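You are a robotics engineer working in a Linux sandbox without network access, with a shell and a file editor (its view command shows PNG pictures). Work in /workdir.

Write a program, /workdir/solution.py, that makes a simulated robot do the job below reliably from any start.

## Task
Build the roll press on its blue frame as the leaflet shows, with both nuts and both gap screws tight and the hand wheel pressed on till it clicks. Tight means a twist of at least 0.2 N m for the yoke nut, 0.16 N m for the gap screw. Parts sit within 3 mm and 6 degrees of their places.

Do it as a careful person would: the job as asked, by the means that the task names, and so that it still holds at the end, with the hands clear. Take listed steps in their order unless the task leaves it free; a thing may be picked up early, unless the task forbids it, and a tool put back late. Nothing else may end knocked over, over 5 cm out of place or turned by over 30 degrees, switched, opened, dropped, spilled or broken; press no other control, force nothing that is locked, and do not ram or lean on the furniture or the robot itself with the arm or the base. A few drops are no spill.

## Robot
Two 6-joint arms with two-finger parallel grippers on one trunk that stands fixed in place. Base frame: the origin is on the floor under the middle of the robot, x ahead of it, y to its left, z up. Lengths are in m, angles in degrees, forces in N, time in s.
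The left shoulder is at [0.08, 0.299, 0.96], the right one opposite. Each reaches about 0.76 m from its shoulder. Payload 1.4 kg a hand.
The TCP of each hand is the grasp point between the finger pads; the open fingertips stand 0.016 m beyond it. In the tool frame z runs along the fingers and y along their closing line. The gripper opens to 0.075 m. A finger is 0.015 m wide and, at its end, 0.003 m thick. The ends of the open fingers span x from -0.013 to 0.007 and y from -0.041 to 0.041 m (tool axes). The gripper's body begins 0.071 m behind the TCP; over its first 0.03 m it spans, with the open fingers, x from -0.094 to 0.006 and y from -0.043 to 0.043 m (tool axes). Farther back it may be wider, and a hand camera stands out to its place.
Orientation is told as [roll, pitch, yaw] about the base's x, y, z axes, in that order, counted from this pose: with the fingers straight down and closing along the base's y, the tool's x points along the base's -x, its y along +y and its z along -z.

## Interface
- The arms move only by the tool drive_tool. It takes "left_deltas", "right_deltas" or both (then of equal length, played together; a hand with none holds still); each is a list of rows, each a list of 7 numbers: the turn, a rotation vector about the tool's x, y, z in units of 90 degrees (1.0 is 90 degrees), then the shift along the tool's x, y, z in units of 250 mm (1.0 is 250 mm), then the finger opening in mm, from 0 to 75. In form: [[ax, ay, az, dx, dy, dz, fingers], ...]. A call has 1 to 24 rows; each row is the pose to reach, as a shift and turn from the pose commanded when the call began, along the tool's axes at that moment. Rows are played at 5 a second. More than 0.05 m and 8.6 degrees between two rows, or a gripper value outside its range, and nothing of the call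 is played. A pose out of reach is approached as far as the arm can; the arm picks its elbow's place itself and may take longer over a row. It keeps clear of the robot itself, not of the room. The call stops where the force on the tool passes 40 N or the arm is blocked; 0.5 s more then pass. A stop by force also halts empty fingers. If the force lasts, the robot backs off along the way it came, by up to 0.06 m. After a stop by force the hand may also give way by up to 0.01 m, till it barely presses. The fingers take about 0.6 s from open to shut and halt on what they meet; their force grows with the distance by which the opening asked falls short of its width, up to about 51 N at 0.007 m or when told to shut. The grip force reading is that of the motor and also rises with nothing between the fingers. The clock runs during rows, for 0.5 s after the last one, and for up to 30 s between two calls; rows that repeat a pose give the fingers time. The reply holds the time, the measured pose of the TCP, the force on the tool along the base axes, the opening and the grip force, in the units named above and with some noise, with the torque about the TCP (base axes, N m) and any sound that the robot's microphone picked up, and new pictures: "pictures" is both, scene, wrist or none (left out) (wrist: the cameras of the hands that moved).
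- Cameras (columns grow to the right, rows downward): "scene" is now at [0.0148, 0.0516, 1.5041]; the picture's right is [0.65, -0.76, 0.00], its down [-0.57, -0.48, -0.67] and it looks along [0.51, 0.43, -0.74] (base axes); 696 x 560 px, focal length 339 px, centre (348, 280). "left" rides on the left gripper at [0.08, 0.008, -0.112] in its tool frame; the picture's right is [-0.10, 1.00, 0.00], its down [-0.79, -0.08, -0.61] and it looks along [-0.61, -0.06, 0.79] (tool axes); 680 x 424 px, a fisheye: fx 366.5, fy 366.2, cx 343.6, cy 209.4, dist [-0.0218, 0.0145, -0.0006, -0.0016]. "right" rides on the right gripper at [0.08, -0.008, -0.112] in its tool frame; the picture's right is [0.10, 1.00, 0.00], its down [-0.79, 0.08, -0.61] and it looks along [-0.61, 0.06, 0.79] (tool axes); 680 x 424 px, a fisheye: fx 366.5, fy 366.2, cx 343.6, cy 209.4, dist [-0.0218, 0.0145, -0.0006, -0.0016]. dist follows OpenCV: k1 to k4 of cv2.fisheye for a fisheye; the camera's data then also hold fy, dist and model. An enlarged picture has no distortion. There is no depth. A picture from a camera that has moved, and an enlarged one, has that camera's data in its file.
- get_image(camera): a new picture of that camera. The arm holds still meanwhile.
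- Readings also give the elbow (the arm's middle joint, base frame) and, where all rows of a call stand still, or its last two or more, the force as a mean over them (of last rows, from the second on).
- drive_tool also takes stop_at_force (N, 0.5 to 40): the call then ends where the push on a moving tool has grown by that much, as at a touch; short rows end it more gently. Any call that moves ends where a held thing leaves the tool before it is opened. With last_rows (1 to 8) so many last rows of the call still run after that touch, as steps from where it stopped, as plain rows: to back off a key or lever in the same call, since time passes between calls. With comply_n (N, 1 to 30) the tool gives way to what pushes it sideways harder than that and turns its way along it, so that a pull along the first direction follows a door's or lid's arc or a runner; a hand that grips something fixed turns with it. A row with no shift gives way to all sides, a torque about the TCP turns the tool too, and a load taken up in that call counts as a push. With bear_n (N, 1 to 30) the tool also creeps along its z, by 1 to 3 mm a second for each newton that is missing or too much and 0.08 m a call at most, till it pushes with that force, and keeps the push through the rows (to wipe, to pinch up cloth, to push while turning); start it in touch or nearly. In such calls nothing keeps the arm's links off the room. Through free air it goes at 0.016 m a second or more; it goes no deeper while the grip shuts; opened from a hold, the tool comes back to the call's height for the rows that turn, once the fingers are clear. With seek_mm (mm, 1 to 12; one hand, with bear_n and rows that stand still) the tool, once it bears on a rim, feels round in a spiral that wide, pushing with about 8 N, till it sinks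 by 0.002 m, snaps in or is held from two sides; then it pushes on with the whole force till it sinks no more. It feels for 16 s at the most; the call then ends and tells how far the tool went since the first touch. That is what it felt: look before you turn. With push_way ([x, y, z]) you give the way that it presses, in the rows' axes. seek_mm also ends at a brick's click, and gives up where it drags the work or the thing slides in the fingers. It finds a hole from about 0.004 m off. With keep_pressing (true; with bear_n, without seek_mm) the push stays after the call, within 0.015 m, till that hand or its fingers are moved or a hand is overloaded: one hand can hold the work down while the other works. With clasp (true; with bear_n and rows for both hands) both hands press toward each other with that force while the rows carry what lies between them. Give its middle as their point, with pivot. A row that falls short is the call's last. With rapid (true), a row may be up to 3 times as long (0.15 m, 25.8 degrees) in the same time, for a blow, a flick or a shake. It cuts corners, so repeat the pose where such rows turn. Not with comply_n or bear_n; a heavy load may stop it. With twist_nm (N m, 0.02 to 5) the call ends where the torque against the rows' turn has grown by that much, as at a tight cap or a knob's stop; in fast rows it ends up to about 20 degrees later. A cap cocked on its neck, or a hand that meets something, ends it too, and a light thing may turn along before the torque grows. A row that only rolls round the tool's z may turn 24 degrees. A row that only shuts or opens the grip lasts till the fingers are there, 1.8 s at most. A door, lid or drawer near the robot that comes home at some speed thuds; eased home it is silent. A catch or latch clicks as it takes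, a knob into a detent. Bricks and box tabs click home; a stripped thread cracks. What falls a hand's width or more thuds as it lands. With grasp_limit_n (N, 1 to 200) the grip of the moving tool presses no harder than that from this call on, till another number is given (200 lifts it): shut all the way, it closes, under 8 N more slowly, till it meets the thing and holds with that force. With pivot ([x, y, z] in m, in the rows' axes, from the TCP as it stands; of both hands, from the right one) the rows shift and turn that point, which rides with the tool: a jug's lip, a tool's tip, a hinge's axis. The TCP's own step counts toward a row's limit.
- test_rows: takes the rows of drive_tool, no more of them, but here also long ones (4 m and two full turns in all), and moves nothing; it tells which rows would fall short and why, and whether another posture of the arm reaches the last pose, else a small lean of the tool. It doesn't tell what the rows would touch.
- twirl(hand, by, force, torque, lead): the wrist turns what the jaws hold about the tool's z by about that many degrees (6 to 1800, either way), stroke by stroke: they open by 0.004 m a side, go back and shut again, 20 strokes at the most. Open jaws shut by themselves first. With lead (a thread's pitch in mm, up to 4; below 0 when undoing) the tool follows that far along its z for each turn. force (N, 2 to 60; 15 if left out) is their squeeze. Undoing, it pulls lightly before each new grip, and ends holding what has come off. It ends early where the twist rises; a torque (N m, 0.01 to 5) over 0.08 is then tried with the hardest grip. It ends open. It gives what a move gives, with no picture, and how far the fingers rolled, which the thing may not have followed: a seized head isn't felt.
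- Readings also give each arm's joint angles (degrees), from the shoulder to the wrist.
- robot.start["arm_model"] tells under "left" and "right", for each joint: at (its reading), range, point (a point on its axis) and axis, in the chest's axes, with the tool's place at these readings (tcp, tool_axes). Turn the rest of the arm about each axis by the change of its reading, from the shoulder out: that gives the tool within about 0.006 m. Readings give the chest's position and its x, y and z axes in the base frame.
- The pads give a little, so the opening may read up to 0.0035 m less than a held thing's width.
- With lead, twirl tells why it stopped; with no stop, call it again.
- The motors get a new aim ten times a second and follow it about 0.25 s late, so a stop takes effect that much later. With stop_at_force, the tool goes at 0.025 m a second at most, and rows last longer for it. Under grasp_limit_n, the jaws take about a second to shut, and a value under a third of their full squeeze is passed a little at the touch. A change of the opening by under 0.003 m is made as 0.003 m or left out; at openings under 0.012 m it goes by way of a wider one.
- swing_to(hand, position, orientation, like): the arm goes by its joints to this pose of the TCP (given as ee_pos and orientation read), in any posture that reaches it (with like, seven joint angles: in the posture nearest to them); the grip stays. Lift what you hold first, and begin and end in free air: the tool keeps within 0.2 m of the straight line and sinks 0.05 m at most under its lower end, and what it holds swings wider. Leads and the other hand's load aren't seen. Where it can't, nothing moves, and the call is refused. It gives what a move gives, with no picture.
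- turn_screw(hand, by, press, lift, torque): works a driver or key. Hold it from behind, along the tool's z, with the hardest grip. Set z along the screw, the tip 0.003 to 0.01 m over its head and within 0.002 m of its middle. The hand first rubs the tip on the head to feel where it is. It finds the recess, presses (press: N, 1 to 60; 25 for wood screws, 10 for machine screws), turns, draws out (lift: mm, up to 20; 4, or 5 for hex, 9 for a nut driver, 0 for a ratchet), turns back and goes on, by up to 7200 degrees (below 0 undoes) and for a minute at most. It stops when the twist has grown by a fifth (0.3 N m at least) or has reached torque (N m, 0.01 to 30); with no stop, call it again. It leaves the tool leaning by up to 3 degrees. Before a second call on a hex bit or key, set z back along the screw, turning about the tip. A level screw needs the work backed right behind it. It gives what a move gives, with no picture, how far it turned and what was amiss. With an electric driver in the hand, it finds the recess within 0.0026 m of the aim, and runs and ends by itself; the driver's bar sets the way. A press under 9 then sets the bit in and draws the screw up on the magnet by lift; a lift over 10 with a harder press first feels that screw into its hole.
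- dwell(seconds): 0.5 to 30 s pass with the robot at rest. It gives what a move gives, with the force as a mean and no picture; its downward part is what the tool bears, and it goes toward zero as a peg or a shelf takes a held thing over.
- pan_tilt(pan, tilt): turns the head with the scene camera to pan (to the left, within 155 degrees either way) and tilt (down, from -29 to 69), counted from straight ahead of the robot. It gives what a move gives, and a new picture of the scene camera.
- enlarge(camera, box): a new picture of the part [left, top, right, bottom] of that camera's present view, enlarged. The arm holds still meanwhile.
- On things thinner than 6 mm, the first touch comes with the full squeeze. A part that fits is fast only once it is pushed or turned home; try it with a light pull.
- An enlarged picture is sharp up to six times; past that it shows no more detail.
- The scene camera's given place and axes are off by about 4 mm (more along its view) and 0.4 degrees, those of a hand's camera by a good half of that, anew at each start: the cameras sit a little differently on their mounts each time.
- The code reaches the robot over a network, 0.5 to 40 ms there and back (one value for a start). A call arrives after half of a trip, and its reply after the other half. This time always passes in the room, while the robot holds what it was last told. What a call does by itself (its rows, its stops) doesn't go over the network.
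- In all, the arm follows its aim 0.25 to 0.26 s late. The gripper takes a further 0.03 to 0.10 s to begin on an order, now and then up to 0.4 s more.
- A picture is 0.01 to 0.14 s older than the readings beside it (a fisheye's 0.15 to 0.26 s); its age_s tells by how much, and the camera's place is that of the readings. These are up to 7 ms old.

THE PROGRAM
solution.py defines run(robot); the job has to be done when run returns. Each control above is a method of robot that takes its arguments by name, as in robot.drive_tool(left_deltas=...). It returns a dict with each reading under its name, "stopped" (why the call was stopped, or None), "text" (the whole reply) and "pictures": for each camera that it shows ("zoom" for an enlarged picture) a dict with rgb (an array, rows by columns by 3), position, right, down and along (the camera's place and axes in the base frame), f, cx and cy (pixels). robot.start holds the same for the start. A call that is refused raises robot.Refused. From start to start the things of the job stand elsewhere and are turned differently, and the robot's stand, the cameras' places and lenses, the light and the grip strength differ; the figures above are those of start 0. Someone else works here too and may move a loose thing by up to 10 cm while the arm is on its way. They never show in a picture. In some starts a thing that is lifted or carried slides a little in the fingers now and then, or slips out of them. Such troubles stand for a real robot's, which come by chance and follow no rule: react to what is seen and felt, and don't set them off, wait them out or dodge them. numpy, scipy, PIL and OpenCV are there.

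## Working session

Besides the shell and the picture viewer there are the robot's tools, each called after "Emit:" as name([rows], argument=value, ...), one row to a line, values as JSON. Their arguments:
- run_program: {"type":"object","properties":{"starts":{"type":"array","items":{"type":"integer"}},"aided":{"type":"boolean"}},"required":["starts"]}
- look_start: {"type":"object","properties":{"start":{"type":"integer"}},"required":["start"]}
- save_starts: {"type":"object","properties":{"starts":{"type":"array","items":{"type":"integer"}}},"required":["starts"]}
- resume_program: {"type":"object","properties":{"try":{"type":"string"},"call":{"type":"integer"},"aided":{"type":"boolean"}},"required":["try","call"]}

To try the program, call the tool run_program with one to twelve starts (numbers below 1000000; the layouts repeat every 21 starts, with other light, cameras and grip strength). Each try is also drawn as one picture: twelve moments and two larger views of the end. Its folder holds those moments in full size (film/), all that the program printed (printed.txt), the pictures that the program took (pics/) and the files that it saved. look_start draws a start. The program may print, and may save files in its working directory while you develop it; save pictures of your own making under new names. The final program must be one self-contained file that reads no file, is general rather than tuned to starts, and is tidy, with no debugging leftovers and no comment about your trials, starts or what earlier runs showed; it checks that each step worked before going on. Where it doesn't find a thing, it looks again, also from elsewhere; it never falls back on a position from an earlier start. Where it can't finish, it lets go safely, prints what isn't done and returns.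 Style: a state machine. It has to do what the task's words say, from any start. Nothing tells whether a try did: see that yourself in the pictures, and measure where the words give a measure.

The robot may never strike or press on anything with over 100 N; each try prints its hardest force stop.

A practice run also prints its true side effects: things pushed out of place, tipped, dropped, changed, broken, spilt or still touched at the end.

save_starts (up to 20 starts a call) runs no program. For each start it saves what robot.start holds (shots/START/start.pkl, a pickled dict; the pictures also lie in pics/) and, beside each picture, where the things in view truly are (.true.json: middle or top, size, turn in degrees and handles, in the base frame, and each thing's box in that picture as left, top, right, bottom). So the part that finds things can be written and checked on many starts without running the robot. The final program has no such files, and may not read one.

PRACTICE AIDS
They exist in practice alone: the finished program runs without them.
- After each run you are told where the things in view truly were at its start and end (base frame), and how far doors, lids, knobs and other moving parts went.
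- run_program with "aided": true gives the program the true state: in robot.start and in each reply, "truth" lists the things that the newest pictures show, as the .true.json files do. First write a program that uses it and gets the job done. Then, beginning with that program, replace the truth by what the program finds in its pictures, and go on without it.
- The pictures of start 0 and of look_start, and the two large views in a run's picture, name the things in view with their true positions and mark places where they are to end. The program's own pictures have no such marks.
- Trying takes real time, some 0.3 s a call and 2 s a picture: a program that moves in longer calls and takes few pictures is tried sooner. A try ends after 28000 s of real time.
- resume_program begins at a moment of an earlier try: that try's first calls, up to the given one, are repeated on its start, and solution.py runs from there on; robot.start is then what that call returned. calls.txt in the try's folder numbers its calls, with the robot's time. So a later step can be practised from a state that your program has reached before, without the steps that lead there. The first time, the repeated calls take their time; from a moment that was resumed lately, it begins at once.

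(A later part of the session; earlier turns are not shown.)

```bash
cd /workdir; cat w/t81.py; cat w/x62.py; ls runs | tail -12; cat runs/053*/printed.txt | cut -c1-170 | head -70
```

```text
import pickle,numpy as np,sys
np.set_printoptions(precision=2,suppress=True,linewidth=190)
L=pickle.load(open(f'/workdir/runs/{sys.argv[1]}/log.pkl','rb'))
a,b=int(sys.argv[2]),int(sys.argv[3]); D=np.degrees
f=lambda v:' '.join('%5.2f'%x if abs(x)>0.005 else '    .' for x in v)
for e in L:
    if a<=e['n']<=b and e['tag']=='follow':
        r=e['route']; print(e['n'],len(r),round(D(e['q'][2])),'w',f(D(r[-1]-r[0])[:5]),'|g',f(D(e['angles']-r[0])[:5]),'|wd %.1f'%D(e.get('wander',0)),'t2',f(D(e['trims'][:,1])),'t4',f(D(e['trims'][:,3])),'F',e['wrench'][:3].round().astype(int))
def EXPERIMENT(job):
    arm, seat = job.move.arm, job.move.seat
    arm.trims[:, 1:4] *= 0.5
    arm.go(job.tool_for(seat.entry + 10 * MM))
    for i in range(12):
        n = DEV["n"]
        try:
            job.align(np.zeros(3)); m = DEV["n"]; o = offset(job); j3 = arm.q[2] / DEG
            ok = job.dive()
            print(i, m - n, "J3 %.0f %.0f" % (j3, arm.q[2] / DEG), o.round(1), "->", offset(job).round(1), "%.1f" % ((seat.entry - job.rise()) / MM), ok, bool(arm.stopped))
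        except Trouble as t: print(i, t)
    job.advance(seat.entry + 10 * MM); job.sight_held()
045_start235
045_start237
045_start260
046_start223
047_start223
048_start223
049_start223
050_start223
051_start234
052_start223
053_start234
054_start234
0 34 J3 34 34 [ 1.1  0.5 16.2 -0.1 -1.5 -0.2] -> [-3.4  1.9  8.5 -0.2 -1.1 -0.2] 1.1 False False
1 49 J3 40 38 [ 0.7  0.4 12.3 -0.5 -1.9 -0.1] -> [ 3.7  4.4  7.5  0.1 -2.7 -0.1] 2.1 False False
2 47 J3 39 39 [-1.5 -1.  12.4 -0.4 -1.1 -0.4] -> [ 0.8  0.3  6.6 -0.3 -1.3 -0.5] 3.0 True False
3 15 J3 38 37 [ 2.3  1.8 20.3  0.1 -1.8 -0.3] -> [ 0.3  1.8  3.7 -0.  -1.3 -0.4] 5.9 True False
4 the rear feed table cannot be lined up
5 the rear feed table cannot be lined up
6 the rear feed table cannot be lined up
7 56 J3 34 28 [-2.2 -1.  12.7 -1.4 -0.5 -0.4] -> [15.6  7.1  1.8 -0.5 -3.6 -1.2] 7.9 False False
8 58 J3 32 33 [ 0.8 -0.1 14.2 -0.9 -1.6 -0.6] -> [-2.5 -2.   6.5 -1.5 -0.8 -0.6] 3.1 False False
9 56 J3 34 33 [ 3.5  2.9 18.6  0.6 -1.  -0. ] -> [ 2.1  2.   6.5  0.2 -0.3 -0. ] 3.1 True False
10 53 J3 31 31 [-0.9 -3.   3.4 -1.  -0.1 -0.6] -> [ 5.2 -1.1 13.2 -0.4 -1.7 -0.8] -3.6 False False
11 the rear feed table cannot be lined up
```

```bash
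cd /workdir; python3 w/t81.py 053_start234 1236 1340 | cut -c1-150; grep -n "def trace" -A14 w/*.py | head -40
```

```text
1237 4 32 w -0.18  4.25 -1.65 -0.77 -0.83 |g -0.12  5.84 -3.25 -1.86 -1.60 |wd 0.0 t2     . -0.21 t4  0.09  0.10 F [4 2 1]
1241 2 34 w     . -0.51     .  0.31  0.84 |g     . -0.79  1.02 -0.19  0.18 |wd -1.3 t2 -0.07 -0.21 t4  0.09  0.16 F [ 3  4 -1]
1242 2 35 w     . -0.18     . -0.17  0.64 |g     . -0.74  1.19 -0.80  0.27 |wd 0.6 t2 -0.07 -0.34 t4 -0.03  0.16 F [-2  1 -3]
1243 2 35 w     .     .     . -0.16  0.34 |g     .  0.92 -0.28 -1.48  0.84 |wd 2.3 t2 -0.07 -0.46 t4 -0.03  0.04 F [4 3 0]
1244 2 37 w     . -0.82     .  1.66 -0.51 |g     . -1.95  1.77  0.25 -0.59 |wd 1.4 t2 -0.07 -0.46 t4 -0.03  0.17 F [3 1 0]
1245 2 38 w     .  0.38     .  0.11     . |g     .  0.55  0.79  0.32 -0.35 |wd 3.3 t2 -0.07 -0.51 t4 -0.01  0.17 F [-3 -1  0]
1246 2 37 w     . -0.46     . -0.86  0.31 |g     . -0.80 -0.36 -1.07  0.32 |wd 4.0 t2 -0.20 -0.51 t4 -0.14  0.17 F [-2 -2 -1]
1248 2 34 w     .  0.43     .  0.60     . |g     .  2.66 -3.13  2.10  0.28 |wd 2.6 t2 -0.20 -0.37 t4 -0.14  0.30 F [0 0 1]
1250 2 37 w     . -0.93     .  0.95 -0.25 |g     . -2.56  2.90  0.04 -0.68 |wd -1.2 t2 -0.24 -0.37 t4 -0.02  0.30 F [ 1  1 -1]
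1251 2 37 w     .  0.38     . -1.12  0.39 |g     .  1.19 -0.18 -1.33  0.41 |wd 1.9 t2 -0.24 -0.42 t4 -0.15  0.30 F [-4 -2 -1]
1253 2 35 w     . -0.74     .  0.40     . |g     . -1.01 -2.29  2.49 -0.06 |wd 1.5 t2 -0.38 -0.42 t4 -0.15  0.38 F [-2 -1 -1]
1255 2 34 w     .  1.21     . -0.48  0.14 |g     .  1.13 -0.32 -0.42  0.04 |wd -1.5 t2 -0.38 -0.29 t4 -0.26  0.38 F [-1  0  0]
1256 2 34 w     .  0.20     .  0.16     . |g     .  0.16 -0.15  0.11 -0.01 |wd -1.8 t2 -0.26 -0.29 t4 -0.26  0.46 F [0 2 0]
1257 2 34 w     .  0.10     .  0.16     . |g     . -0.15  0.38 -0.19     . |wd -1.6 t2 -0.24 -0.29 t4 -0.23  0.46 F [-3 -1  0]
1261 2 34 w     .  0.42     . -0.30  0.31 |g     .  1.16 -0.21 -0.84  0.60 |wd -0.5 t2 -0.29 -0.29 t4 -0.27  0.46 F [-4 -2  0]
1262 2 33 w     . -0.67     .  0.76 -0.30 |g     . -0.40 -0.92  0.91 -0.08 |wd -0.7 t2 -0.42 -0.29 t4 -0.27  0.58 F [ 3  1 -2]
1263 2 34 w     .  0.11     .  0.52 -0.22 |g     .  0.81  0.44  0.11 -0.81 |wd -2.1 t2 -0.42 -0.17 t4 -0.14  0.58 F [ 2  2 -1]
1265 2 36 w     . -0.88     .  0.12  0.61 |g  0.13 -2.69  2.50 -0.79  0.79 |wd -0.7 t2 -0.54 -0.17 t4 -0.20  0.58 F [ 5  4 -1]
1266 2 38 w     .  0.71     . -0.80  0.21 |g  0.10 -0.03  1.50 -1.30  0.59 |wd 2.2 t2 -0.54 -0.14 t4 -0.33  0.58 F [-3 -1  0]
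1268 2 35 w     .  0.14     . -0.60     . |g  0.02  1.70 -2.80  0.32 -0.02 |wd 3.6 t2 -0.62 -0.14 t4 -0.33  0.44 F [-4 -3 -1]
1269 2 34 w     . -0.45     .  1.23     . |g     . -0.44 -0.73  2.00  0.01 |wd -0.2 t2 -0.54 -0.14 t4 -0.33  0.57 F [ 5  3 -1]
1272 2 34 w     .  1.89     .     .     . |g  0.05  1.05  0.18 -0.83  0.01 |wd -1.6 t2 -0.54 -0.01 t4 -0.31  0.57 F [-3 -2  2]
1277 2 37 w     . -0.83     .     .     . |g     . -1.50  2.51 -1.38 -0.02 |wd -1.1 t2 -0.54 -0.01 t4 -0.31  0.57 F [4 2 0]
1280 2 38 w -0.38 -0.30     . -0.86     . |g -0.05 -0.61  0.96 -0.63     . |wd 1.8 t2 -0.54 -0.15 t4 -0.31  0.57 F [-1  1 -1]
1281 2 37 w     .     .     . -1.10  0.93 |g     .  0.32 -0.85 -0.45  0.45 |wd 2.9 t2 -0.54 -0.28 t4 -0.31  0.43 F [ 0  1 -1]
1282 2 37 w     .     .     .     .  0.32 |g     .  0.02  0.16 -0.64  0.26 |wd 1.0 t2 -0.54 -0.28 t4 -0.31  0.49 F [ 0  2 -2]
1283 2 39 w     . -0.19     .  0.63     . |g     . -1.23  1.83  0.20 -0.18 |wd 0.9 t2 -0.54 -0.28 t4 -0.31  0.49 F [ 5  4 -2]
1284 2 40 w     .  0.30     . -0.88  0.23 |g     .  0.12  0.80 -1.11  0.39 |wd 2.7 t2 -0.54 -0.33 t4 -0.45  0.49 F [-1  0  1]
1285 2 40 w     . -0.15     . -0.25     . |g     . -0.53 -0.08 -0.06  0.09 |wd 3.4 t2 -0.69 -0.33 t4 -0.45  0.34 F [-1 -1 -1]
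1286 2 40 w     .  0.36     . -0.14 -0.28 |g     .  0.66  0.49 -0.64 -0.28 |wd 2.8 t2 -0.69 -0.21 t4 -0.45  0.29 F [ 0  0 -1]
1287 2 40 w     . -0.48     .  0.15     . |g     . -0.95 -0.18  0.26  0.08 |wd 3.2 t2 -0.84 -0.21 t4 -0.45  0.27 F [3 3 0]
1288 2 41 w     .  0.50     .     . -0.23 |g     .  0.18  0.55 -0.24 -0.09 |wd 2.5 t2 -0.84 -0.06 t4 -0.46  0.27 F [2 0 0]
1289 2 41 w     .  0.11     .     .     . |g     . -0.36  0.92 -0.49  0.09 |wd 3.1 t2 -0.93 -0.06 t4 -0.46  0.27 F [-4 -3  0]
1294 2 41 w     .     .     .  1.21 -0.80 |g     . -0.32  0.15  1.56 -0.38 |wd 3.7 t2 -1.00 -0.06 t4 -0.46  0.27 F [-3 -1 -1]
1295 2 40 w     .  0.22     . -0.44 -0.43 |g     .  0.37 -0.82 -0.27 -0.42 |wd 3.1 t2 -1.00 -0.06 t4 -0.59  0.27 F [-4 -3 -1]
1296 2 40 w     .  0.18     .  0.48     . |g     .  0.57  0.23  0.37  0.14 |wd 1.4 t2 -0.85 -0.06 t4 -0.59  0.41 F [2 1 1]
1297 2 40 w     . -0.49     .     . -0.12 |g     . -0.80 -0.50 -0.21 -0.33 |wd 1.3 t2 -1.01 -0.06 t4 -0.59  0.41 F [ 0 -1 -2]
1298 2 40 w     .  0.49     .  0.51     . |g     .  0.66 -0.05  0.75  0.03 |wd 0.1 t2 -1.01  0.09 t4 -0.59  0.41 F [1 0 0]
1299 2 40 w     . -0.15     . -0.16     . |g     . -0.45  0.85 -0.67  0.03 |wd 0.0 t2 -1.05  0.09 t4 -0.66  0.41 F [4 2 0]
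1303 2 41 w     . -0.15     . -0.55  0.59 |g     . -0.45  0.38 -0.41  0.53 |wd 1.2 t2 -1.05 -0.04 t4 -0.66  0.35 F [-2 -1 -3]
1304 2 40 w     .  0.12     . -0.39     . |g     .  0.07 -0.80 -0.51     . |wd 1.6 t2 -1.05 -0.07 t4 -0.66  0.19 F [-4 -3  0]
1305 2 40 w     .  0.36     .  0.79     . |g     .  0.47 -0.47  1.15 -0.03 |wd 0.1 t2 -0.90 -0.07 t4 -0.66  0.34 F [-5 -3  0]
1306 2 40 w     .     .     .     .     . |g     .  0.52  0.08 -0.06 -0.02 |wd -0.8 t2 -0.77 -0.07 t4 -0.60  0.34 F [ 4  3 -1]
1307 2 40 w     . -0.47     .     .     . |g     . -0.42  0.23 -0.14     . |wd -0.6 t2 -0.77 -0.07 t4 -0.60  0.34 F [ 3  3 -1]
1308 2 40 w     . -0.16     .     .     . |g     . -0.21  0.33 -0.17  0.04 |wd -0.3 t2 -0.77 -0.13 t4 -0.60  0.34 F [ 2  1 -1]
1309 2 38 w     .     .     .     .     . |g     . -0.46 -1.72  0.05 -0.02 |wd 0.3 t2 -0.77 -0.21 t4 -0.60  0.34 F [-3 -2  0]
1310 2 38 w     .  1.08     .  1.19     . |g     .  0.96 -0.02  1.00 -0.01 |wd -1.7 t2 -0.77 -0.21 t4 -0.60  0.34 F [-3 -1  1]
1311 2 38 w     .  0.11     .  0.29     . |g     .  0.10 -0.21  0.10  0.01 |wd -1.4 t2 -0.73 -0.21 t4 -0.54  0.34 F [-1  0  1]
1312 2 38 w     .     .     .  0.35     . |g     . -0.15 -0.06  0.43 -0.02 |wd -1.3 t2 -0.70 -0.21 t4 -0.46  0.34 F [ 0  0 -1]
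1315 2 38 w     .  0.40     . -0.10     . |g     .  0.09  0.16 -0.23 -0.03 |wd -1.1 t2 -0.70 -0.21 t4 -0.47  0.34 F [-2 -1  0]
1316 2 38 w     .  0.24     .     .     . |g     .  0.29 -0.14  0.17  0.03 |wd -0.8 t2 -0.63 -0.21 t4 -0.47  0.36 F [2 1 1]
1317 2 40 w     .     .     .     .     . |g     . -0.22  1.43 -0.77 -0.03 |wd -0.8 t2 -0.62 -0.21 t4 -0.47  0.36 F [-2 -1 -2]
1318 2 39 w     . -0.36     . -0.37     . |g     . -0.46 -0.42  0.26  0.07 |wd 1.0 t2 -0.62 -0.21 t4 -0.47  0.36 F [ 2  1 -1]
1319 2 40 w     .  0.25     . -0.26 -0.11 |g  0.03  0.67  0.99 -2.19 -0.11 |wd 0.0 t2 -0.62 -0.06 t4 -0.47  0.32 F [2 2 2]
1320 2 41 w     . -0.85     .  1.21     . |g  0.03 -0.58  0.40  0.57  0.13 |wd 1.3 t2 -0.78 -0.06 t4 -0.47  0.47 F [ 3  1 -1]
1321 2 40 w     . -0.41     .  0.31     . |g  0.02 -0.22 -0.52  1.10 -0.03 |wd 1.8 t2 -0.78 -0.21 t4 -0.41  0.47 F [ 0  1 -1]
1322 2 39 w     .     .     . -0.39     . |g  0.03 -0.58 -0.93 -0.92  0.03 |wd 0.4 t2 -0.78 -0.08 t4 -0.46  0.47 F [-6 -3 -1]
1323 2 40 w     .  1.00     .  1.18     . |g     .  1.25  0.57  1.14 -0.11 |wd -1.0 t2 -0.78 -0.08 t4 -0.46  0.61 F [1 2 0]
1324 2 40 w     . -0.48     . -0.31  0.15 |g     . -0.34  0.29 -0.59  0.11 |wd 0.3 t2 -0.93 -0.08 t4 -0.61  0.61 F [4 3 0]
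1325 2 38 w     .  1.53     .     .     . |g     .  1.75 -1.61 -0.99  0.06 |wd 0.6 t2 -0.93 -0.20 t4 -0.61  0.63 F [-4 -3  0]
1329 2 40 w     . -0.90     .     .     . |g     . -1.11  1.60 -0.81  0.13 |wd 0.4 t2 -0.93 -0.20 t4 -0.61  0.63 F [4 3 1]
1333 2 40 w     . -0.78     .  1.50     . |g     . -0.62  0.07  1.50 -0.01 |wd 2.1 t2 -0.93 -0.35 t4 -0.61  0.63 F [-1  0 -1]
1334 2 39 w     . -0.19     .     .     . |g     . -0.37 -1.19  0.27  0.01 |wd 1.7 t2 -0.93 -0.41 t4 -0.61  0.63 F [-1  0 -2]
1335 2 39 w     .  0.66     .  0.63     . |g     .  0.88 -0.52  1.01 -0.05 |wd -0.1 t2 -0.93 -0.26 t4 -0.61  0.63 F [-4 -3  1]
1336 2 38 w     .     .     .     .     . |g     .  0.50 -0.94  1.04  0.09 |wd -1.2 t2 -0.80 -0.26 t4 -0.53  0.63 F [1 2 0]
1337 2 39 w     . -0.11     . -0.23     . |g     . -0.45  1.36 -0.92 -0.01 |wd -2.4 t2 -0.80 -0.26 t4 -0.53  0.63 F [ 2  1 -1]
1338 2 39 w     . -0.24     . -0.31     . |g     . -0.15 -0.11  0.05 -0.01 |wd -0.3 t2 -0.80 -0.41 t4 -0.53  0.53 F [ 1  2 -2]
1339 2 39 w     .     .     . -0.27     . |g     .  0.48  0.10 -0.67     . |wd -0.3 t2 -0.80 -0.42 t4 -0.53  0.44 F [4 2 0]
1340 2 39 w     . -0.57     .  0.36     . |g     . -0.76 -0.09  0.93  0.01 |wd -0.2 t2 -0.80 -0.42 t4 -0.53  0.55 F [-1 -1 -2]
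w/devlib.py:9:def trace(tag, arm, **k):
w/devlib.py-10-    DEV["log"].append(dict(tag=tag, n=DEV["n"], hand=arm.hand, q=arm.q.copy(), angles=arm.angles(), state=arm.state.copy(), wrench=np.r_[arm.force, arm.torque], weight=arm.weight, width=arm.width, **k))
w/devlib.py-11-    if tag == "settled": note("  settled", k["tries"], round(k["size"], 2), k["miss"] / UNITS)
w/devlib.py-12-    if tag == "locate": note("  locate", round(k["share"], 2), k["step"] / UNITS, "chi", round(k["chi"], 1))
w/devlib.py-13-def replay(shape, T, info, view, blockers, search, fit):
w/devlib.py-14-    if DEV.get("kept") == (DEV["n"], id(shape)): return
w/devlib.py-15-    DEV["kept"] = (DEV["n"], id(shape))
w/devlib.py-16-    name = [k.name for k in KINDS if k.shape is shape] + ["frame" if shape in (FRAME, YOKED) else "other"]
w/devlib.py-17-    v = view.at(view.T); v.rgb = cv2.imencode(".jpg", view.rgb, [cv2.IMWRITE_JPEG_QUALITY, 96, cv2.IMWRITE_JPEG_SAMPLING_FACTOR, cv2.IMWRITE_JPEG_SAMPLING_FACTOR_444])[1]; v.cache = {}
w/devlib.py-18-    with open(f"k{DEV['n']:04d}_{name[0].replace(' ', '')}.pkl", "wb") as f: Saver(f).dump((shape, T, info, v, blockers, search, fit))
w/devlib.py-19-def _names():
w/devlib.py-20-    d = {id(v): ("g", k) for k, v in globals().items() if isinstance(v, (type, Shape)) and getattr(v, "__module__", __name__) == __name__}
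w/devlib.py-21-    for i, k in enumerate(KINDS):
w/devlib.py-22-        d[id(k)] = ("K", i); d[id(k.shape)] = ("S", i)
w/devlib.py-23-        d.update({id(g): ("G", (i, j)) for j, g in enumerate(k.grips)})
--
w/devlib_v1.py:9:def trace(tag, arm, **k):
w/devlib_v1.py-10-    DEV["log"].append(dict(tag=tag, n=DEV["n"], hand=arm.hand, q=arm.q.copy(), angles=arm.angles(), state=arm.state.copy(), wrench=np.r_[arm.force, arm.torque], weight=arm.weight, width=arm.width, **k))
w/devlib_v1.py-11-    if tag == "settled": note("  settled", k["tries"], round(k["size"], 2), k["miss"] / UNITS)
w/devlib_v1.py-12-    if tag == "locate": note("  locate", round(k["share"], 2), k["step"] / UNITS, "chi", round(k["chi"], 1))
w/devlib_v1.py-13-def replay(shape, T, info, view, blockers, search, fit):
w/devlib_v1.py-14-    name = [k for k, v in SHAPES.items() if v is shape] + ["frame" if shape in (FRAME, YOKED) else "other"]
w/devlib_v1.py-15-    v = view.at(view.T); v.rgb = cv2.imencode(".jpg", view.rgb, [cv2.IMWRITE_JPEG_QUALITY, 96, cv2.IMWRITE_JPEG_SAMPLING_FACTOR, cv2.IMWRITE_JPEG_SAMPLING_FACTOR_444])[1]; v.cache = {}
w/devlib_v1.py-16-    with open(f"k{DEV['n']:04d}_{name[0].replace(' ', '')}.pkl", "wb") as f: Saver(f).dump((shape, T, info, v, blockers, search, fit))
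w/devlib_v1.py-17-def _names():
w/devlib_v1.py-18-    d = {id(v): ("g", k) for k, v in globals().items() if isinstance(v, (type, Shape)) and getattr(v, "__module__", __name__) == __name__}
w/devlib_v1.py-19-    d.update({id(v): ("s", k) for k, v in SHAPES.items()}); d.update({id(v): ("t", k) for k, v in STANDS.items()})
w/devlib_v1.py-20-    d[id(DEV["robot"])] = ("r", 0); d.pop(id(None), None)
w/devlib_v1.py-21-    return d
w/devlib_v1.py-22-class Saver(pickle.Pickler):
w/devlib_v1.py-23-    def persistent_id(s, o):
--
w/p1.py:3:def trace(*a,**k): pass
w/p1.py-4-F=pickle.load(open('w/frames.pkl','rb')); TR=pickle.load(open('w/truth.pkl','rb'))
w/p1.py-5-NAMES={'lower roll':LOWER_ROLL,'long-ended upper roll':UPPER_ROLL,'press yoke':YOKE,'double bearing':DOUBLE,'feed table':TABLE,'yoke nut':NUT,'gap screw':SCREW,'hand wheel':WHEEL}
w/p1.py-6-def tpart(t,FT):
w/p1.py-7-    k=NAMES.get(t['name'],HALF); round_=k in ROLLS or k is WHEEL
w/p1.py-8-    yaw=(t['yaw']+(0 if round_ else 90))*DEG
w/p1.py-9-    if round_: yaw=wrap(yaw-heading(FT),np.pi)+heading(FT)
w/p1.py-10-    R=rot(yaw*EZ)
```

```bash
cd /workdir; cat w/t87.py | head -30; export OMP_NUM_THREADS=1; python3 w/t87.py 045 | cut -c1-200; for s in 228 229; do echo == $s; sed -n '/plan rear feed/,$p' runs/045_start$s/notes.txt 2>/dev/null | grep -E "plan|dive|TROUBLE|check|held" | cut -c1-130 | head -32; done; ls runs/045_start228 | grep -v "^k\|^ck" | head
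```

```text
# rear table: per run, stats of the first insert
import pickle,numpy as np,glob,re,sys
np.set_printoptions(precision=1,suppress=True,linewidth=190)
D=np.degrees
for r in sorted(sum([glob.glob(f'/workdir/runs/{a}*') for a in sys.argv[1:]],[])):
    txt=open(r+'/notes.txt').read().splitlines()
    i=[k for k,l in enumerate(txt) if l.endswith('== insert rear feed table')]
    if not i: continue
    j=[k for k in range(i[0]+1,len(txt)) if '] ==' in txt[k]][0]
    a,b=[int(txt[k][1:].split()[0]) for k in (i[0],j)]
    L=[e for e in pickle.load(open(r+'/log.pkl','rb')) if a<=e['n']<=b and e['tag']=='follow']
    J3=np.array([D(e['q'][2]) for e in L]); g=np.array([D(e['angles']-e['route'][-1])[2] for e in L])
    plan=[l for l in txt[:i[0]] if ' plan ' in l][-1]
    print(r[-3:],re.search(r"\('(.)', (\d+)\)\]",plan).group(0),'calls',b-a,'dives',sum('] dive' in l for l in txt[i[0]:j]),'J3 mean %.0f min %.0f max %.0f'%(J3.mean(),J3.min(),J3.max()),'dJ3 mean %.2f sd %.2f'%(g.mean(),g.std()),'lens',L[0]['state'][9:12]*1e3,'base',L[0]['state'][:3]*1e3,txt[j].split('==')[1][:8])
222 ('l', 214)] calls 9 dives 1 J3 mean 34 min 32 max 39 dJ3 mean -0.17 sd 0.87 lens [-1.8  0.1  1.4] base [-6.9 -3.1  0.5]  lower r
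223 ('r', 215)] calls 427 dives 10 J3 mean 36 min 23 max 42 dJ3 mean 0.18 sd 0.56 lens [-0.5  0.4 -1.7] base [ 7.7 -6.7 -1.4]  recover
224 ('l', 213)] calls 48 dives 1 J3 mean 35 min 21 max 40 dJ3 mean 0.21 sd 1.35 lens [ 2.4  1.5 -3.6] base [3.5 8.5 1.5]  lower r
225 ('r', 216)] calls 10 dives 1 J3 mean 34 min 33 max 40 dJ3 mean -0.02 sd 0.11 lens [ 1.   0.3 -0.8] base [ 5.  -0.8  0.7]  lower r
226 ('l', 211)] calls 96 dives 2 J3 mean 33 min 24 max 48 dJ3 mean 0.20 sd 0.98 lens [-1.  -0.1 -3.6] base [13.5  4.9 -4.5]  lower r
228 ('r', 215)] calls 99 dives 4 J3 mean 28 min 22 max 37 dJ3 mean -0.02 sd 1.11 lens [ 0.6  0.1 -4.3] base [ 5.6 -0.9 -0.1]  recover
229 ('r', 215)] calls 373 dives 7 J3 mean 37 min 17 max 49 dJ3 mean -0.04 sd 1.45 lens [ 0.8  0.  -5.4] base [ 7.4 -5.8 -1.7]  lower r
234 ('r', 212)] calls 343 dives 7 J3 mean 45 min 31 max 52 dJ3 mean 0.13 sd 0.75 lens [ 0.8 -0.5  0.9] base [18.2  6.5 -1. ]  recover
235 ('r', 216)] calls 10 dives 1 J3 mean 32 min 30 max 36 dJ3 mean 0.09 sd 0.39 lens [2.1 1.7 1.6] base [ 6.7 -0.6 -9.1]  lower r
237 ('l', 210)] calls 217 dives 7 J3 mean 50 min 41 max 54 dJ3 mean 0.13 sd 0.46 lens [-0.3  1.8 -5. ] base [ 17.4  -4.5 -11.4]  lower r
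260 ('l', 20)] calls 10 dives 1 J3 mean 70 min 69 max 71 dJ3 mean 0.09 sd 0.28 lens [-0.1  2.5 -4.4] base [ -0.8  -1.5 -13.5]  lower r
== 228
[944 2094s] plan rear feed table rear  (8.4, [('r', 215)], 20) [ 0.77 -0.02 -0.64] [ 0.77  0.   -0.64] 4.286
[961 2120s] held 0.89 71 [ 0.86 -0.42 -0.   -0.48  0.32  0.22]
[978 2138s] dive [ 2.44 -0.82 18.2   0.04 -0.36 -0.25] -8.597 [-3.74 -1.89 -0.44]
[998 2158s] dive [-0.44 -1.76  7.03  0.1   0.49  0.42] 2.573 [0.58 0.55 0.24]
[1027 2189s] dive [ 8.04  4.31 25.76  1.7  -1.65  0.8 ] -16.14 [-1.06 -0.73 -0.2 ]
[1057 2220s] dive [-0.01  0.67 12.76  1.27  0.51  0.14] -3.155 [-0.66 -0.39 -0.34]
[1061 2225s] held 0.08 6 [-0.34  0.59 -0.12  0.06  0.13  0.04]
[1062 2225s] held 0.46 65 [ 15.4    1.16   7.53   0.25 -22.8   -0.53]
[1062 2225s] TROUBLE the rear feed table has slid in the fingers
[1068 2235s] held 0.38 66 [-0.58 -0.77  6.5   0.    2.42 -0.03]
[1074 2245s] plan rear feed table rear  (8.6, [('r', 216)], 21) [ 0.78 -0.03 -0.63] [ 0.78  0.   -0.63] 7.5
[1090 2267s] held 0.65 78 [ 0.29  0.06  0.29 -0.07 -1.36  0.  ]
[1107 2286s] dive [-0.07  0.25  9.73 -0.01 -0.23  0.32] -0.128 [ 1.17  0.84 -0.09]
[1121 2300s] dive [ 0.19  0.48  8.81  0.21 -0.48  0.12] 0.79 [0.07 0.28 0.11]
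[1133 2311s] dive [ 1.41 -0.48  9.73 -0.19 -0.82  0.63] -0.131 [-2.25 -1.37  0.14]
[1145 2324s] dive [-1.44  0.24  9.24  0.42 -0.11  0.  ] 0.359 [ 0.48  0.02 -0.64]
[1149 2329s] held 0.62 33 [-0.11 -0.38  2.77  0.15  0.34  0.04]
[1160 2340s] dive [ 0.02  1.03 11.04 -0.39  0.02  0.08] -1.443 [-1.67 -1.4  -0.86]
[1170 2350s] dive [ 1.51  0.28 13.41 -0.72 -0.34  0.02] -3.807 [-3.25 -2.33 -0.63]
[1177 2357s] dive [ 4.08  0.53 13.05 -0.63 -0.95 -0.28] -3.447 [-2.33 -1.92 -0.62]
[1181 2362s] held 0.63 28 [-0.07 -0.44  0.29 -0.56  0.04 -0.07]
[1192 2372s] dive [-1.08  0.7  13.17 -0.3   0.42  0.27] -3.567 [-0.61 -0.56  0.41]
[1201 2380s] dive [ 4.87  0.67 13.16 -0.48 -1.14  0.07] -3.559 [ 0.15 -0.03  0.74]
[1219 2399s] dive [-2.54  1.1  13.1   0.35  0.56 -0.22] -3.502 [-2.04 -1.26  0.32]
[1219 2399s] TROUBLE the rear feed table does not go in
[1230 2422s] TROUBLE the arm is held up on its way
[1239 2439s] TROUBLE the arm is held up on its way
[1249 2460s] TROUBLE the arm is held up on its way
[1265 2515s] TROUBLE the arm is held up on its way
[1290 2621s] TROUBLE the arm is held up on its way
[1314 2717s] TROUBLE the arm is held up on its way
[1334 2796s] TROUBLE the arm is held up on its way
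== 229
[1104 2193s] plan rear feed table rear  (8.2, [('r', 215)], 14) [ 0.68  0.36 -0.64] [ 0.77  0.   -0.64] 4.286
[1124 2221s] held 0.73 106 [-1.49 -0.12 -0.13 -0.34  0.    0.13]
[1187 2290s] dive [-1.3   0.07 11.52  0.41 -0.26 -0.01] -1.918 [-3.1  -2.28 -0.67]
[1241 2348s] dive [-1.68 -0.24  7.97  0.63 -1.75  0.92] 1.635 [1.59 0.9  1.07]
[1296 2408s] dive [ 1.49  0.49 14.35  0.98 -3.61  0.66] -4.706 [-3.13 -2.03 -0.67]
[1346 2462s] dive [ 1.28  0.72  7.74  0.57 -3.62  0.16] 1.901 [ 0.44 -0.34 -0.3 ]
[1350 2467s] held 0.52 47 [ 0.46  0.11 -0.18  0.26 -0.78  0.07]
[1400 2519s] dive [ 8.61  4.34 20.52  0.98 -2.08 -0.64] -10.902 [-0.35 -0.59 -0.22]
[1455 2579s] dive [ 9.01  3.41 29.68  1.36 -3.83  0.02] -20.032 [-3.93 -2.25 -0.27]
[1500 2627s] dive [ 3.32 -0.39  5.78 -0.65 -1.26  0.17] 3.829 [-0.68 -0.19 -0.88]
[1509 2635s] check rear feed table 0.0 0 [0. 0. 0. 0. 0. 0.] 0.0 0.0
[1513 2646s] check rear feed table 0.7 48 [-0.   -0.3   2.89  0.39 -0.01  0.05] 0.18 0.25
[1518 2656s] check rear feed table 0.1 0 [ 0.    0.    9.03  0.   -0.    0.  ] 0.0 0.1
[1518 2656s] plan rear feed table rear  (8.4, [('r', 215)], 37) [ 0.66 -0.39 -0.64] [ 0.77  0.   -0.64] 4.286
[1537 2685s] held 0.58 74 [-0.88 -0.49  0.37 -0.39  0.15 -0.08]
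[1626 2782s] TROUBLE the rear feed table cannot be lined up
[1632 2792s] held 0.28 49 [ 0.54 -0.57  2.94  0.16 -1.84  0.22]
[1633 2792s] held 0.47 82 [2.56 0.17 6.98 0.28 0.92 0.19]
[1638 2802s] plan rear feed table rear  (6.7, [('l', 212)], 28) [ 0.73  0.   -0.68] [ 0.73  0.   -0.68] 0.0
[1661 2841s] held 0.87 87 [ 0.93  0.06 -0.27 -0.21 -0.5  -0.32]
[1739 2925s] TROUBLE the rear feed table cannot be lined up
[1744 2934s] held 0.27 55 [-1.11  0.26  0.34  0.13  0.55 -0.26]
[1745 2934s] held 0.43 78 [ 8.39  1.38  7.82  0.34 -6.16  0.49]
[1750 2942s] plan rear feed table rear  (7.1, [('l', 213)], 25) [ 0.74  0.   -0.67] [ 0.74  0.   -0.67] 2.143
[1769 2967s] held 0.7 64 [-0.96  0.5   0.44  0.11  1.25 -0.11]
[1847 3054s] STOPPED drive_tool stopped in row 4 (left hand): the held thing left the tool; the commanded pose is now the measured
[1847 3054s] TROUBLE a part slipped out of the fingers
[1850 3056s] check rear feed table 0.12 2 [ 0.    0.02 12.   -0.05  0.02  0.04] 0.0 0.15
[1852 3059s] STOPPED drive_tool stopped in row 3 (left hand): the held thing left the tool; the commanded pose is now the measured
[1856 3068s] check rear feed table 0.17 13 [-0.04 -0.13  8.72  0.29 -0.04 -0.05] 0.0 0.16
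[1861 3078s] check rear feed table 0.0 0 [0. 0. 0. 0. 0. 0.] 0.0 0.0
[1872 3088s] TROUBLE no arm can bring the rear feed table to its place
c0000_begin.ck
c0004_survey.ck
c0014_calibrate.ck
c0052_choose.ck
c0052_pick.ck
c0066_carry.ck
c0071_insert.ck
c0080_lower.ck
c0081_release.ck
c0083_inspect.ck
```

```bash
cd /workdir; diff src_v2/f_arm.py src/f_arm.py; diff src_v2/j_job.py src/j_job.py | head -150; cat w/ed.py; cat w/build.py
```

```text
17a18,19
> ELBOW = np.array([0, -0.5, 1, -0.5, 0, 0])  # the joints' step that draws the hand in toward the shoulder
> LINGER = 0.82  # how much of the aim's error is still there after a row
44a47
>         self.wander = 0.0  # how far the aim is off along ELBOW, where a stretched arm shows it most
190c193,198
<         return q + self.effort(q) / RIGIDITY + self.effort(q, push) / STIFFNESS + self.trims.mean(0) + way * self.friction(q, push)
---
>         bent = self.effort(q) / RIGIDITY + self.effort(q, push) / STIFFNESS
>         return q + bent + self.trims.mean(0) - self.wander * ELBOW + way * self.friction(q, push)
> 
>     def stretch(self):
>         """From 0 for a well bent elbow to 1 for a nearly straight one."""
>         return float(ramp(-self.q[2], -60 * DEG, -35 * DEG))
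201,203c209,210
<     def follow(self, route, push=0.0, free=True, **options):
<         """Lead the joints through these angles, as near as the elbow allows, and leave them free of strain.
<         A free move refines the trims."""
---
>     def follow(self, route, push=0.0, free=True, relax=True, **options):
>         """Lead the joints through these angles, as near as the elbow allows, and leave them free of strain if so told."""
205c212,213
<         route[1:] += np.maximum(STRAIGHTEST - route[1:, 2:3], 0) * (0, -0.5, 1, -0.5, 0, 0)
---
>         route[1:] += np.maximum(STRAIGHTEST - route[1:, 2:3], 0) * ELBOW
>         self.wander *= LINGER ** (len(route) - 1 + relax)
210c218
<         self.send([*aims, aims[-1], self.resting(motors[-1])], motors[:-1, 0], **options)
---
>         self.send([*aims, aims[-1]] + [self.resting(motors[-1])] * relax, motors[:-1, 0], **options)
215,216c223,224
<         trace("follow", self, route=route, ways=ways, push=push, trims=self.trims.copy())  # DEV
<         if free and not self.stopped and np.abs(self.angles() - route[-1]).max() > 3.5 * DEG:
---
>         trace("follow", self, route=route, ways=ways, push=push, trims=self.trims.copy(), wander=self.wander)  # DEV
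>         if free and not self.stopped and np.abs(self.angles() - route[-1]).max() > (3.5 + 3 * self.stretch()) * DEG:
220,223c228,239
<             stuck = np.abs(self.angles() - route[0]) < 0.04 * DEG
<             short = np.clip(motors[-1] - self.q - self.sag, -0.5 * DEG, 0.5 * DEG)
<             change = (0.5 * short + 0.05 * DEG * stuck * ways[-1]) * (1 if len(ways) == 1 else 0.5)
<             self.trims = np.clip(self.trims + change * np.array([ways[-1] > 0, ways[-1] < 0]), -1.2 * DEG, 1.2 * DEG)
---
>             self.learn(motors[-1] - self.q - self.sag, self.angles() - route[0], ways)
> 
>     def learn(self, short, moved, ways):
>         """Refine the aims from how far the joints fell short in a free move."""
>         way = ways[-1]
>         slid = way[2] if len(ways) > 1 else np.sign(moved[2]) * ramp(abs(moved[2]), 0.2 * DEG, 0.5 * DEG)
>         wander = self.stretch() * ((slid - way[2]) * self.friction(self.q)[2] - short[2])
>         self.wander += wander
>         short = np.clip(short + wander * ELBOW, -0.5 * DEG, 0.5 * DEG)
>         change = (0.5 * short + 0.05 * DEG * (np.abs(moved) < 0.04 * DEG) * way) * (1 if len(ways) == 1 else 0.5)
>         change *= 1 - self.stretch() * np.abs(ELBOW)
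>         self.trims = np.clip(self.trims + change * np.array([way > 0, way < 0]), -1.2 * DEG, 1.2 * DEG)
249c265
<             J, stretched = weights @ self.slopes(q, point), 0.7 * DEG * ramp(-q[2], -55 * DEG, -30 * DEG) * JOINT[2]
---
>             J, stretched = weights @ self.slopes(q, point), 0.4 * DEG * self.stretch() * JOINT[2]
257c273
<             self.follow([q + min(choices)[2]])
---
>             self.follow([q + min(choices)[2]], relax=self.stretch() == 0 or self.weight > 2)
5d4
< STANDOFF = 5 * MM  # how far before its guides a part is lined up
410,411c409,410
<         """The joints' step that advances the held part by a metre, and where that takes the part. As few joints as
<         possible share in it: friction then holds the others where they are."""
---
>         """The joints' step that advances the held part by a metre, and how that shifts and turns the part. As few joints
>         as possible share in it: friction then holds the others where they are."""
413,417c412,416
<         J = arm.slopes(arm.angles(), arm.held()[:3, 3])[:3]
<         joints = [1] if way[2] < 0 else [0] if abs(unit(J[:, 0]) @ way) > 0.9 else [0, 3]
<         step = np.linalg.lstsq(J[:, joints], way, rcond=None)[0] @ JOINT[joints]
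<         step /= way @ J @ step
<         return step, J @ step
---
>         J = arm.slopes(arm.angles(), self.move.seat.tip(self.rise()))
>         joints = [1] if way[2] < 0 else [0] if abs(unit(J[:3, 0]) @ way) > 0.9 else [0, 3]
>         step = np.linalg.lstsq(J[:3, joints], way, rcond=None)[0] @ JOINT[joints]
>         step /= way @ J[:3] @ step
>         return step, J[:3] @ step, J[3:] @ step
419c418
<     def advance(self, rise, push=None):
---
>     def advance(self, rise, push=None, relax=True):
423c422,426
<         arm.follow([arm.angles() + (self.rise() - rise) * self.lead()[0]], **options)
---
>         arm.follow([arm.angles() + (self.rise() - rise) * self.lead()[0]], relax=relax, **options)
> 
>     def standoff(self):
>         """How far before its guides the part is lined up."""
>         return (5 + 3 * self.move.arm.stretch() * (self.move.seat.kind is TABLE)) * MM
428c431,432
<         lever = {YOKE: 70, LOWER_ROLL: 40, UPPER_ROLL: 40, WHEEL: 27}.get(seat.kind, 20)
---
>         lever = {YOKE: 70, LOWER_ROLL: 40, UPPER_ROLL: 40, WHEEL: 27, TABLE: 32}.get(seat.kind, 20)
>         standoff = self.standoff()
431c435
<                 self.advance(seat.entry + STANDOFF)
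---
>                 self.advance(seat.entry + standoff)
434,438c438,442
<             line = self.lead()[1]
<             start = shift - STANDOFF * line
<             T, point = shifted(self.tool_for(seat.entry), start), seat.tip(seat.entry) + start
<             weights = tolerance(0.7 * MM, 4 * MM, 0.7 / lever, unit(line), seat.T[:3, :3] @ seat.kind.spin[3:])
<             if norm(weights @ arm.miss(T, point)) < 1:
---
>             _, line, turn = self.lead()
>             point, start = seat.tip(seat.entry), shift - standoff * line
>             T = shifted(turned(self.tool_for(seat.entry), point, -standoff * turn), start)
>             weights = tolerance(0.7 * MM, standoff - 1 * MM, 0.7 / lever, unit(line), seat.T[:3, :3] @ seat.kind.spin[3:])
>             if norm(weights @ arm.miss(T, point + start)) < 1 + 0.4 * arm.stretch():
440c444
<             miss = arm.settle(T, point, weights, 6)
---
>             miss = arm.settle(T, point + start, weights, 6)
452,453c456,462
<         seat = self.move.seat
<         if seat.kind in (NUT, SCREW, TABLE, WHEEL):
---
>         arm, seat = self.move.arm, self.move.seat
>         if seat.kind is TABLE:
>             for depth in (14, 20, 26):
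>                 if self.rise() > seat.entry - 3 * MM:
>                     self.advance(seat.entry - depth * MM, 0, relax=False)
>                     note("  down", offset(self), arm.force)  # DEV
>         elif seat.kind in (NUT, SCREW, WHEEL):
455,464c464,475
<             self.sight_press(self.move.arm, seat, self.move.arm.held(), 3 * MM)
<             note("dive", offset(self), (seat.entry - self.rise()) / MM, self.move.arm.force)  # DEV
<             room = seat.entry - self.move.release - 1.6 * MM
<             return seat.entry - self.rise() > (1.3 * MM if seat.kind in THREADED else np.clip(room, 1.2 * MM, 3 * MM))
<         for push in (0, 2.5, 5):
<             self.advance(seat.entry - 7 * MM, push)
<             note("dive", offset(self), self.depth() / MM, self.move.arm.force)  # DEV
<             if self.depth() > min(4 * MM, max(2.5 * MM, seat.entry - self.move.release)):
<                 return True
<         return False
---
>         else:
>             for push in (0, 2.5, 5):
>                 self.advance(seat.entry - 7 * MM, push)
>                 note("dive", offset(self), self.depth() / MM, self.move.arm.force)  # DEV
>                 if self.depth() > min(4 * MM, max(2.5 * MM, seat.entry - self.move.release)):
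>                     return True
>             return False
>         self.sight_press(arm, seat, arm.held(), 3 * MM)
>         note("dive", offset(self), (seat.entry - self.rise()) / MM, self.move.arm.force)  # DEV
>         if seat.kind is TABLE:
>             return seat.entry - self.rise() > 1.8 * MM and norm((arm.held() - seat.T)[:2, 3]) < 3 * MM
>         return seat.entry - self.rise() > (3 if seat.kind is WHEEL else 1.3) * MM
468c479,480
<         arm.go(self.tool_for(seat.entry + STANDOFF + 2 * MM))
---
>         before = seat.entry + self.standoff()
>         arm.go(self.tool_for(before + 2 * MM))
472c484
<                 self.advance(seat.entry + STANDOFF)
---
>                 self.advance(before)
477c489
<                     arm.go(self.tool_for(seat.entry + STANDOFF + 2 * MM))
---
>                     arm.go(self.tool_for(before + 2 * MM))
481c493
<                 return self.start_thread if seat.kind in THREADED else self.press_on if seat.kind is WHEEL else self.lower
---
>                 return {NUT: self.start_thread, SCREW: self.start_thread, TABLE: self.release, WHEEL: self.press_on}.get(seat.kind, self.lower)
def sub(f,a,b,cnt=1):
    f='/workdir/src/'+f; s=open(f).read(); assert s.count(a)>=1,(f,a); open(f,'w').write(s.replace(a,b,cnt))
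def between(f,a,b,new):
    f='/workdir/src/'+f; s=open(f).read(); i=s.index(a); j=s.index(b,i); open(f,'w').write(s[:i]+new+s[j:])
"""build.py [final] | [key=value ...] [x=file]"""
import glob,sys,re
src='\n\n'.join(open(f).read().rstrip('\n')+'\n' for f in sorted(glob.glob('/workdir/src/*.py')))
if sys.argv[1:2]==['final']:
    src=''.join(l for l in src.splitlines(True) if not l.rstrip().endswith('# DEV'))
else:
    src+='\n\n'+open('/workdir/w/devlib.py').read()
    for a in sys.argv[1:]:
        k,v=a.split('=',1)
        if k=='x': src+='\n'+open(v).read()
        elif k=='resume':
            run,n=v.split(':'); f=sorted(glob.glob(f'/workdir/runs/{run}*/c{int(n):04d}_*.ck'),key=__import__('os').path.getmtime)[-1]; src+=f'\nRESUME={f!r}\n'; print(f)
        elif k=='state': src+=f'\nRESUME_STATE={v!r}\n'
        elif k=='stop': src+=f'\nSTOP=lambda job,name: name=="choose" and job.seats and job.seats[0].name=={v!r}\n'
open('/workdir/solution.py','w').write(src)
compile(src,'solution.py','exec')
```

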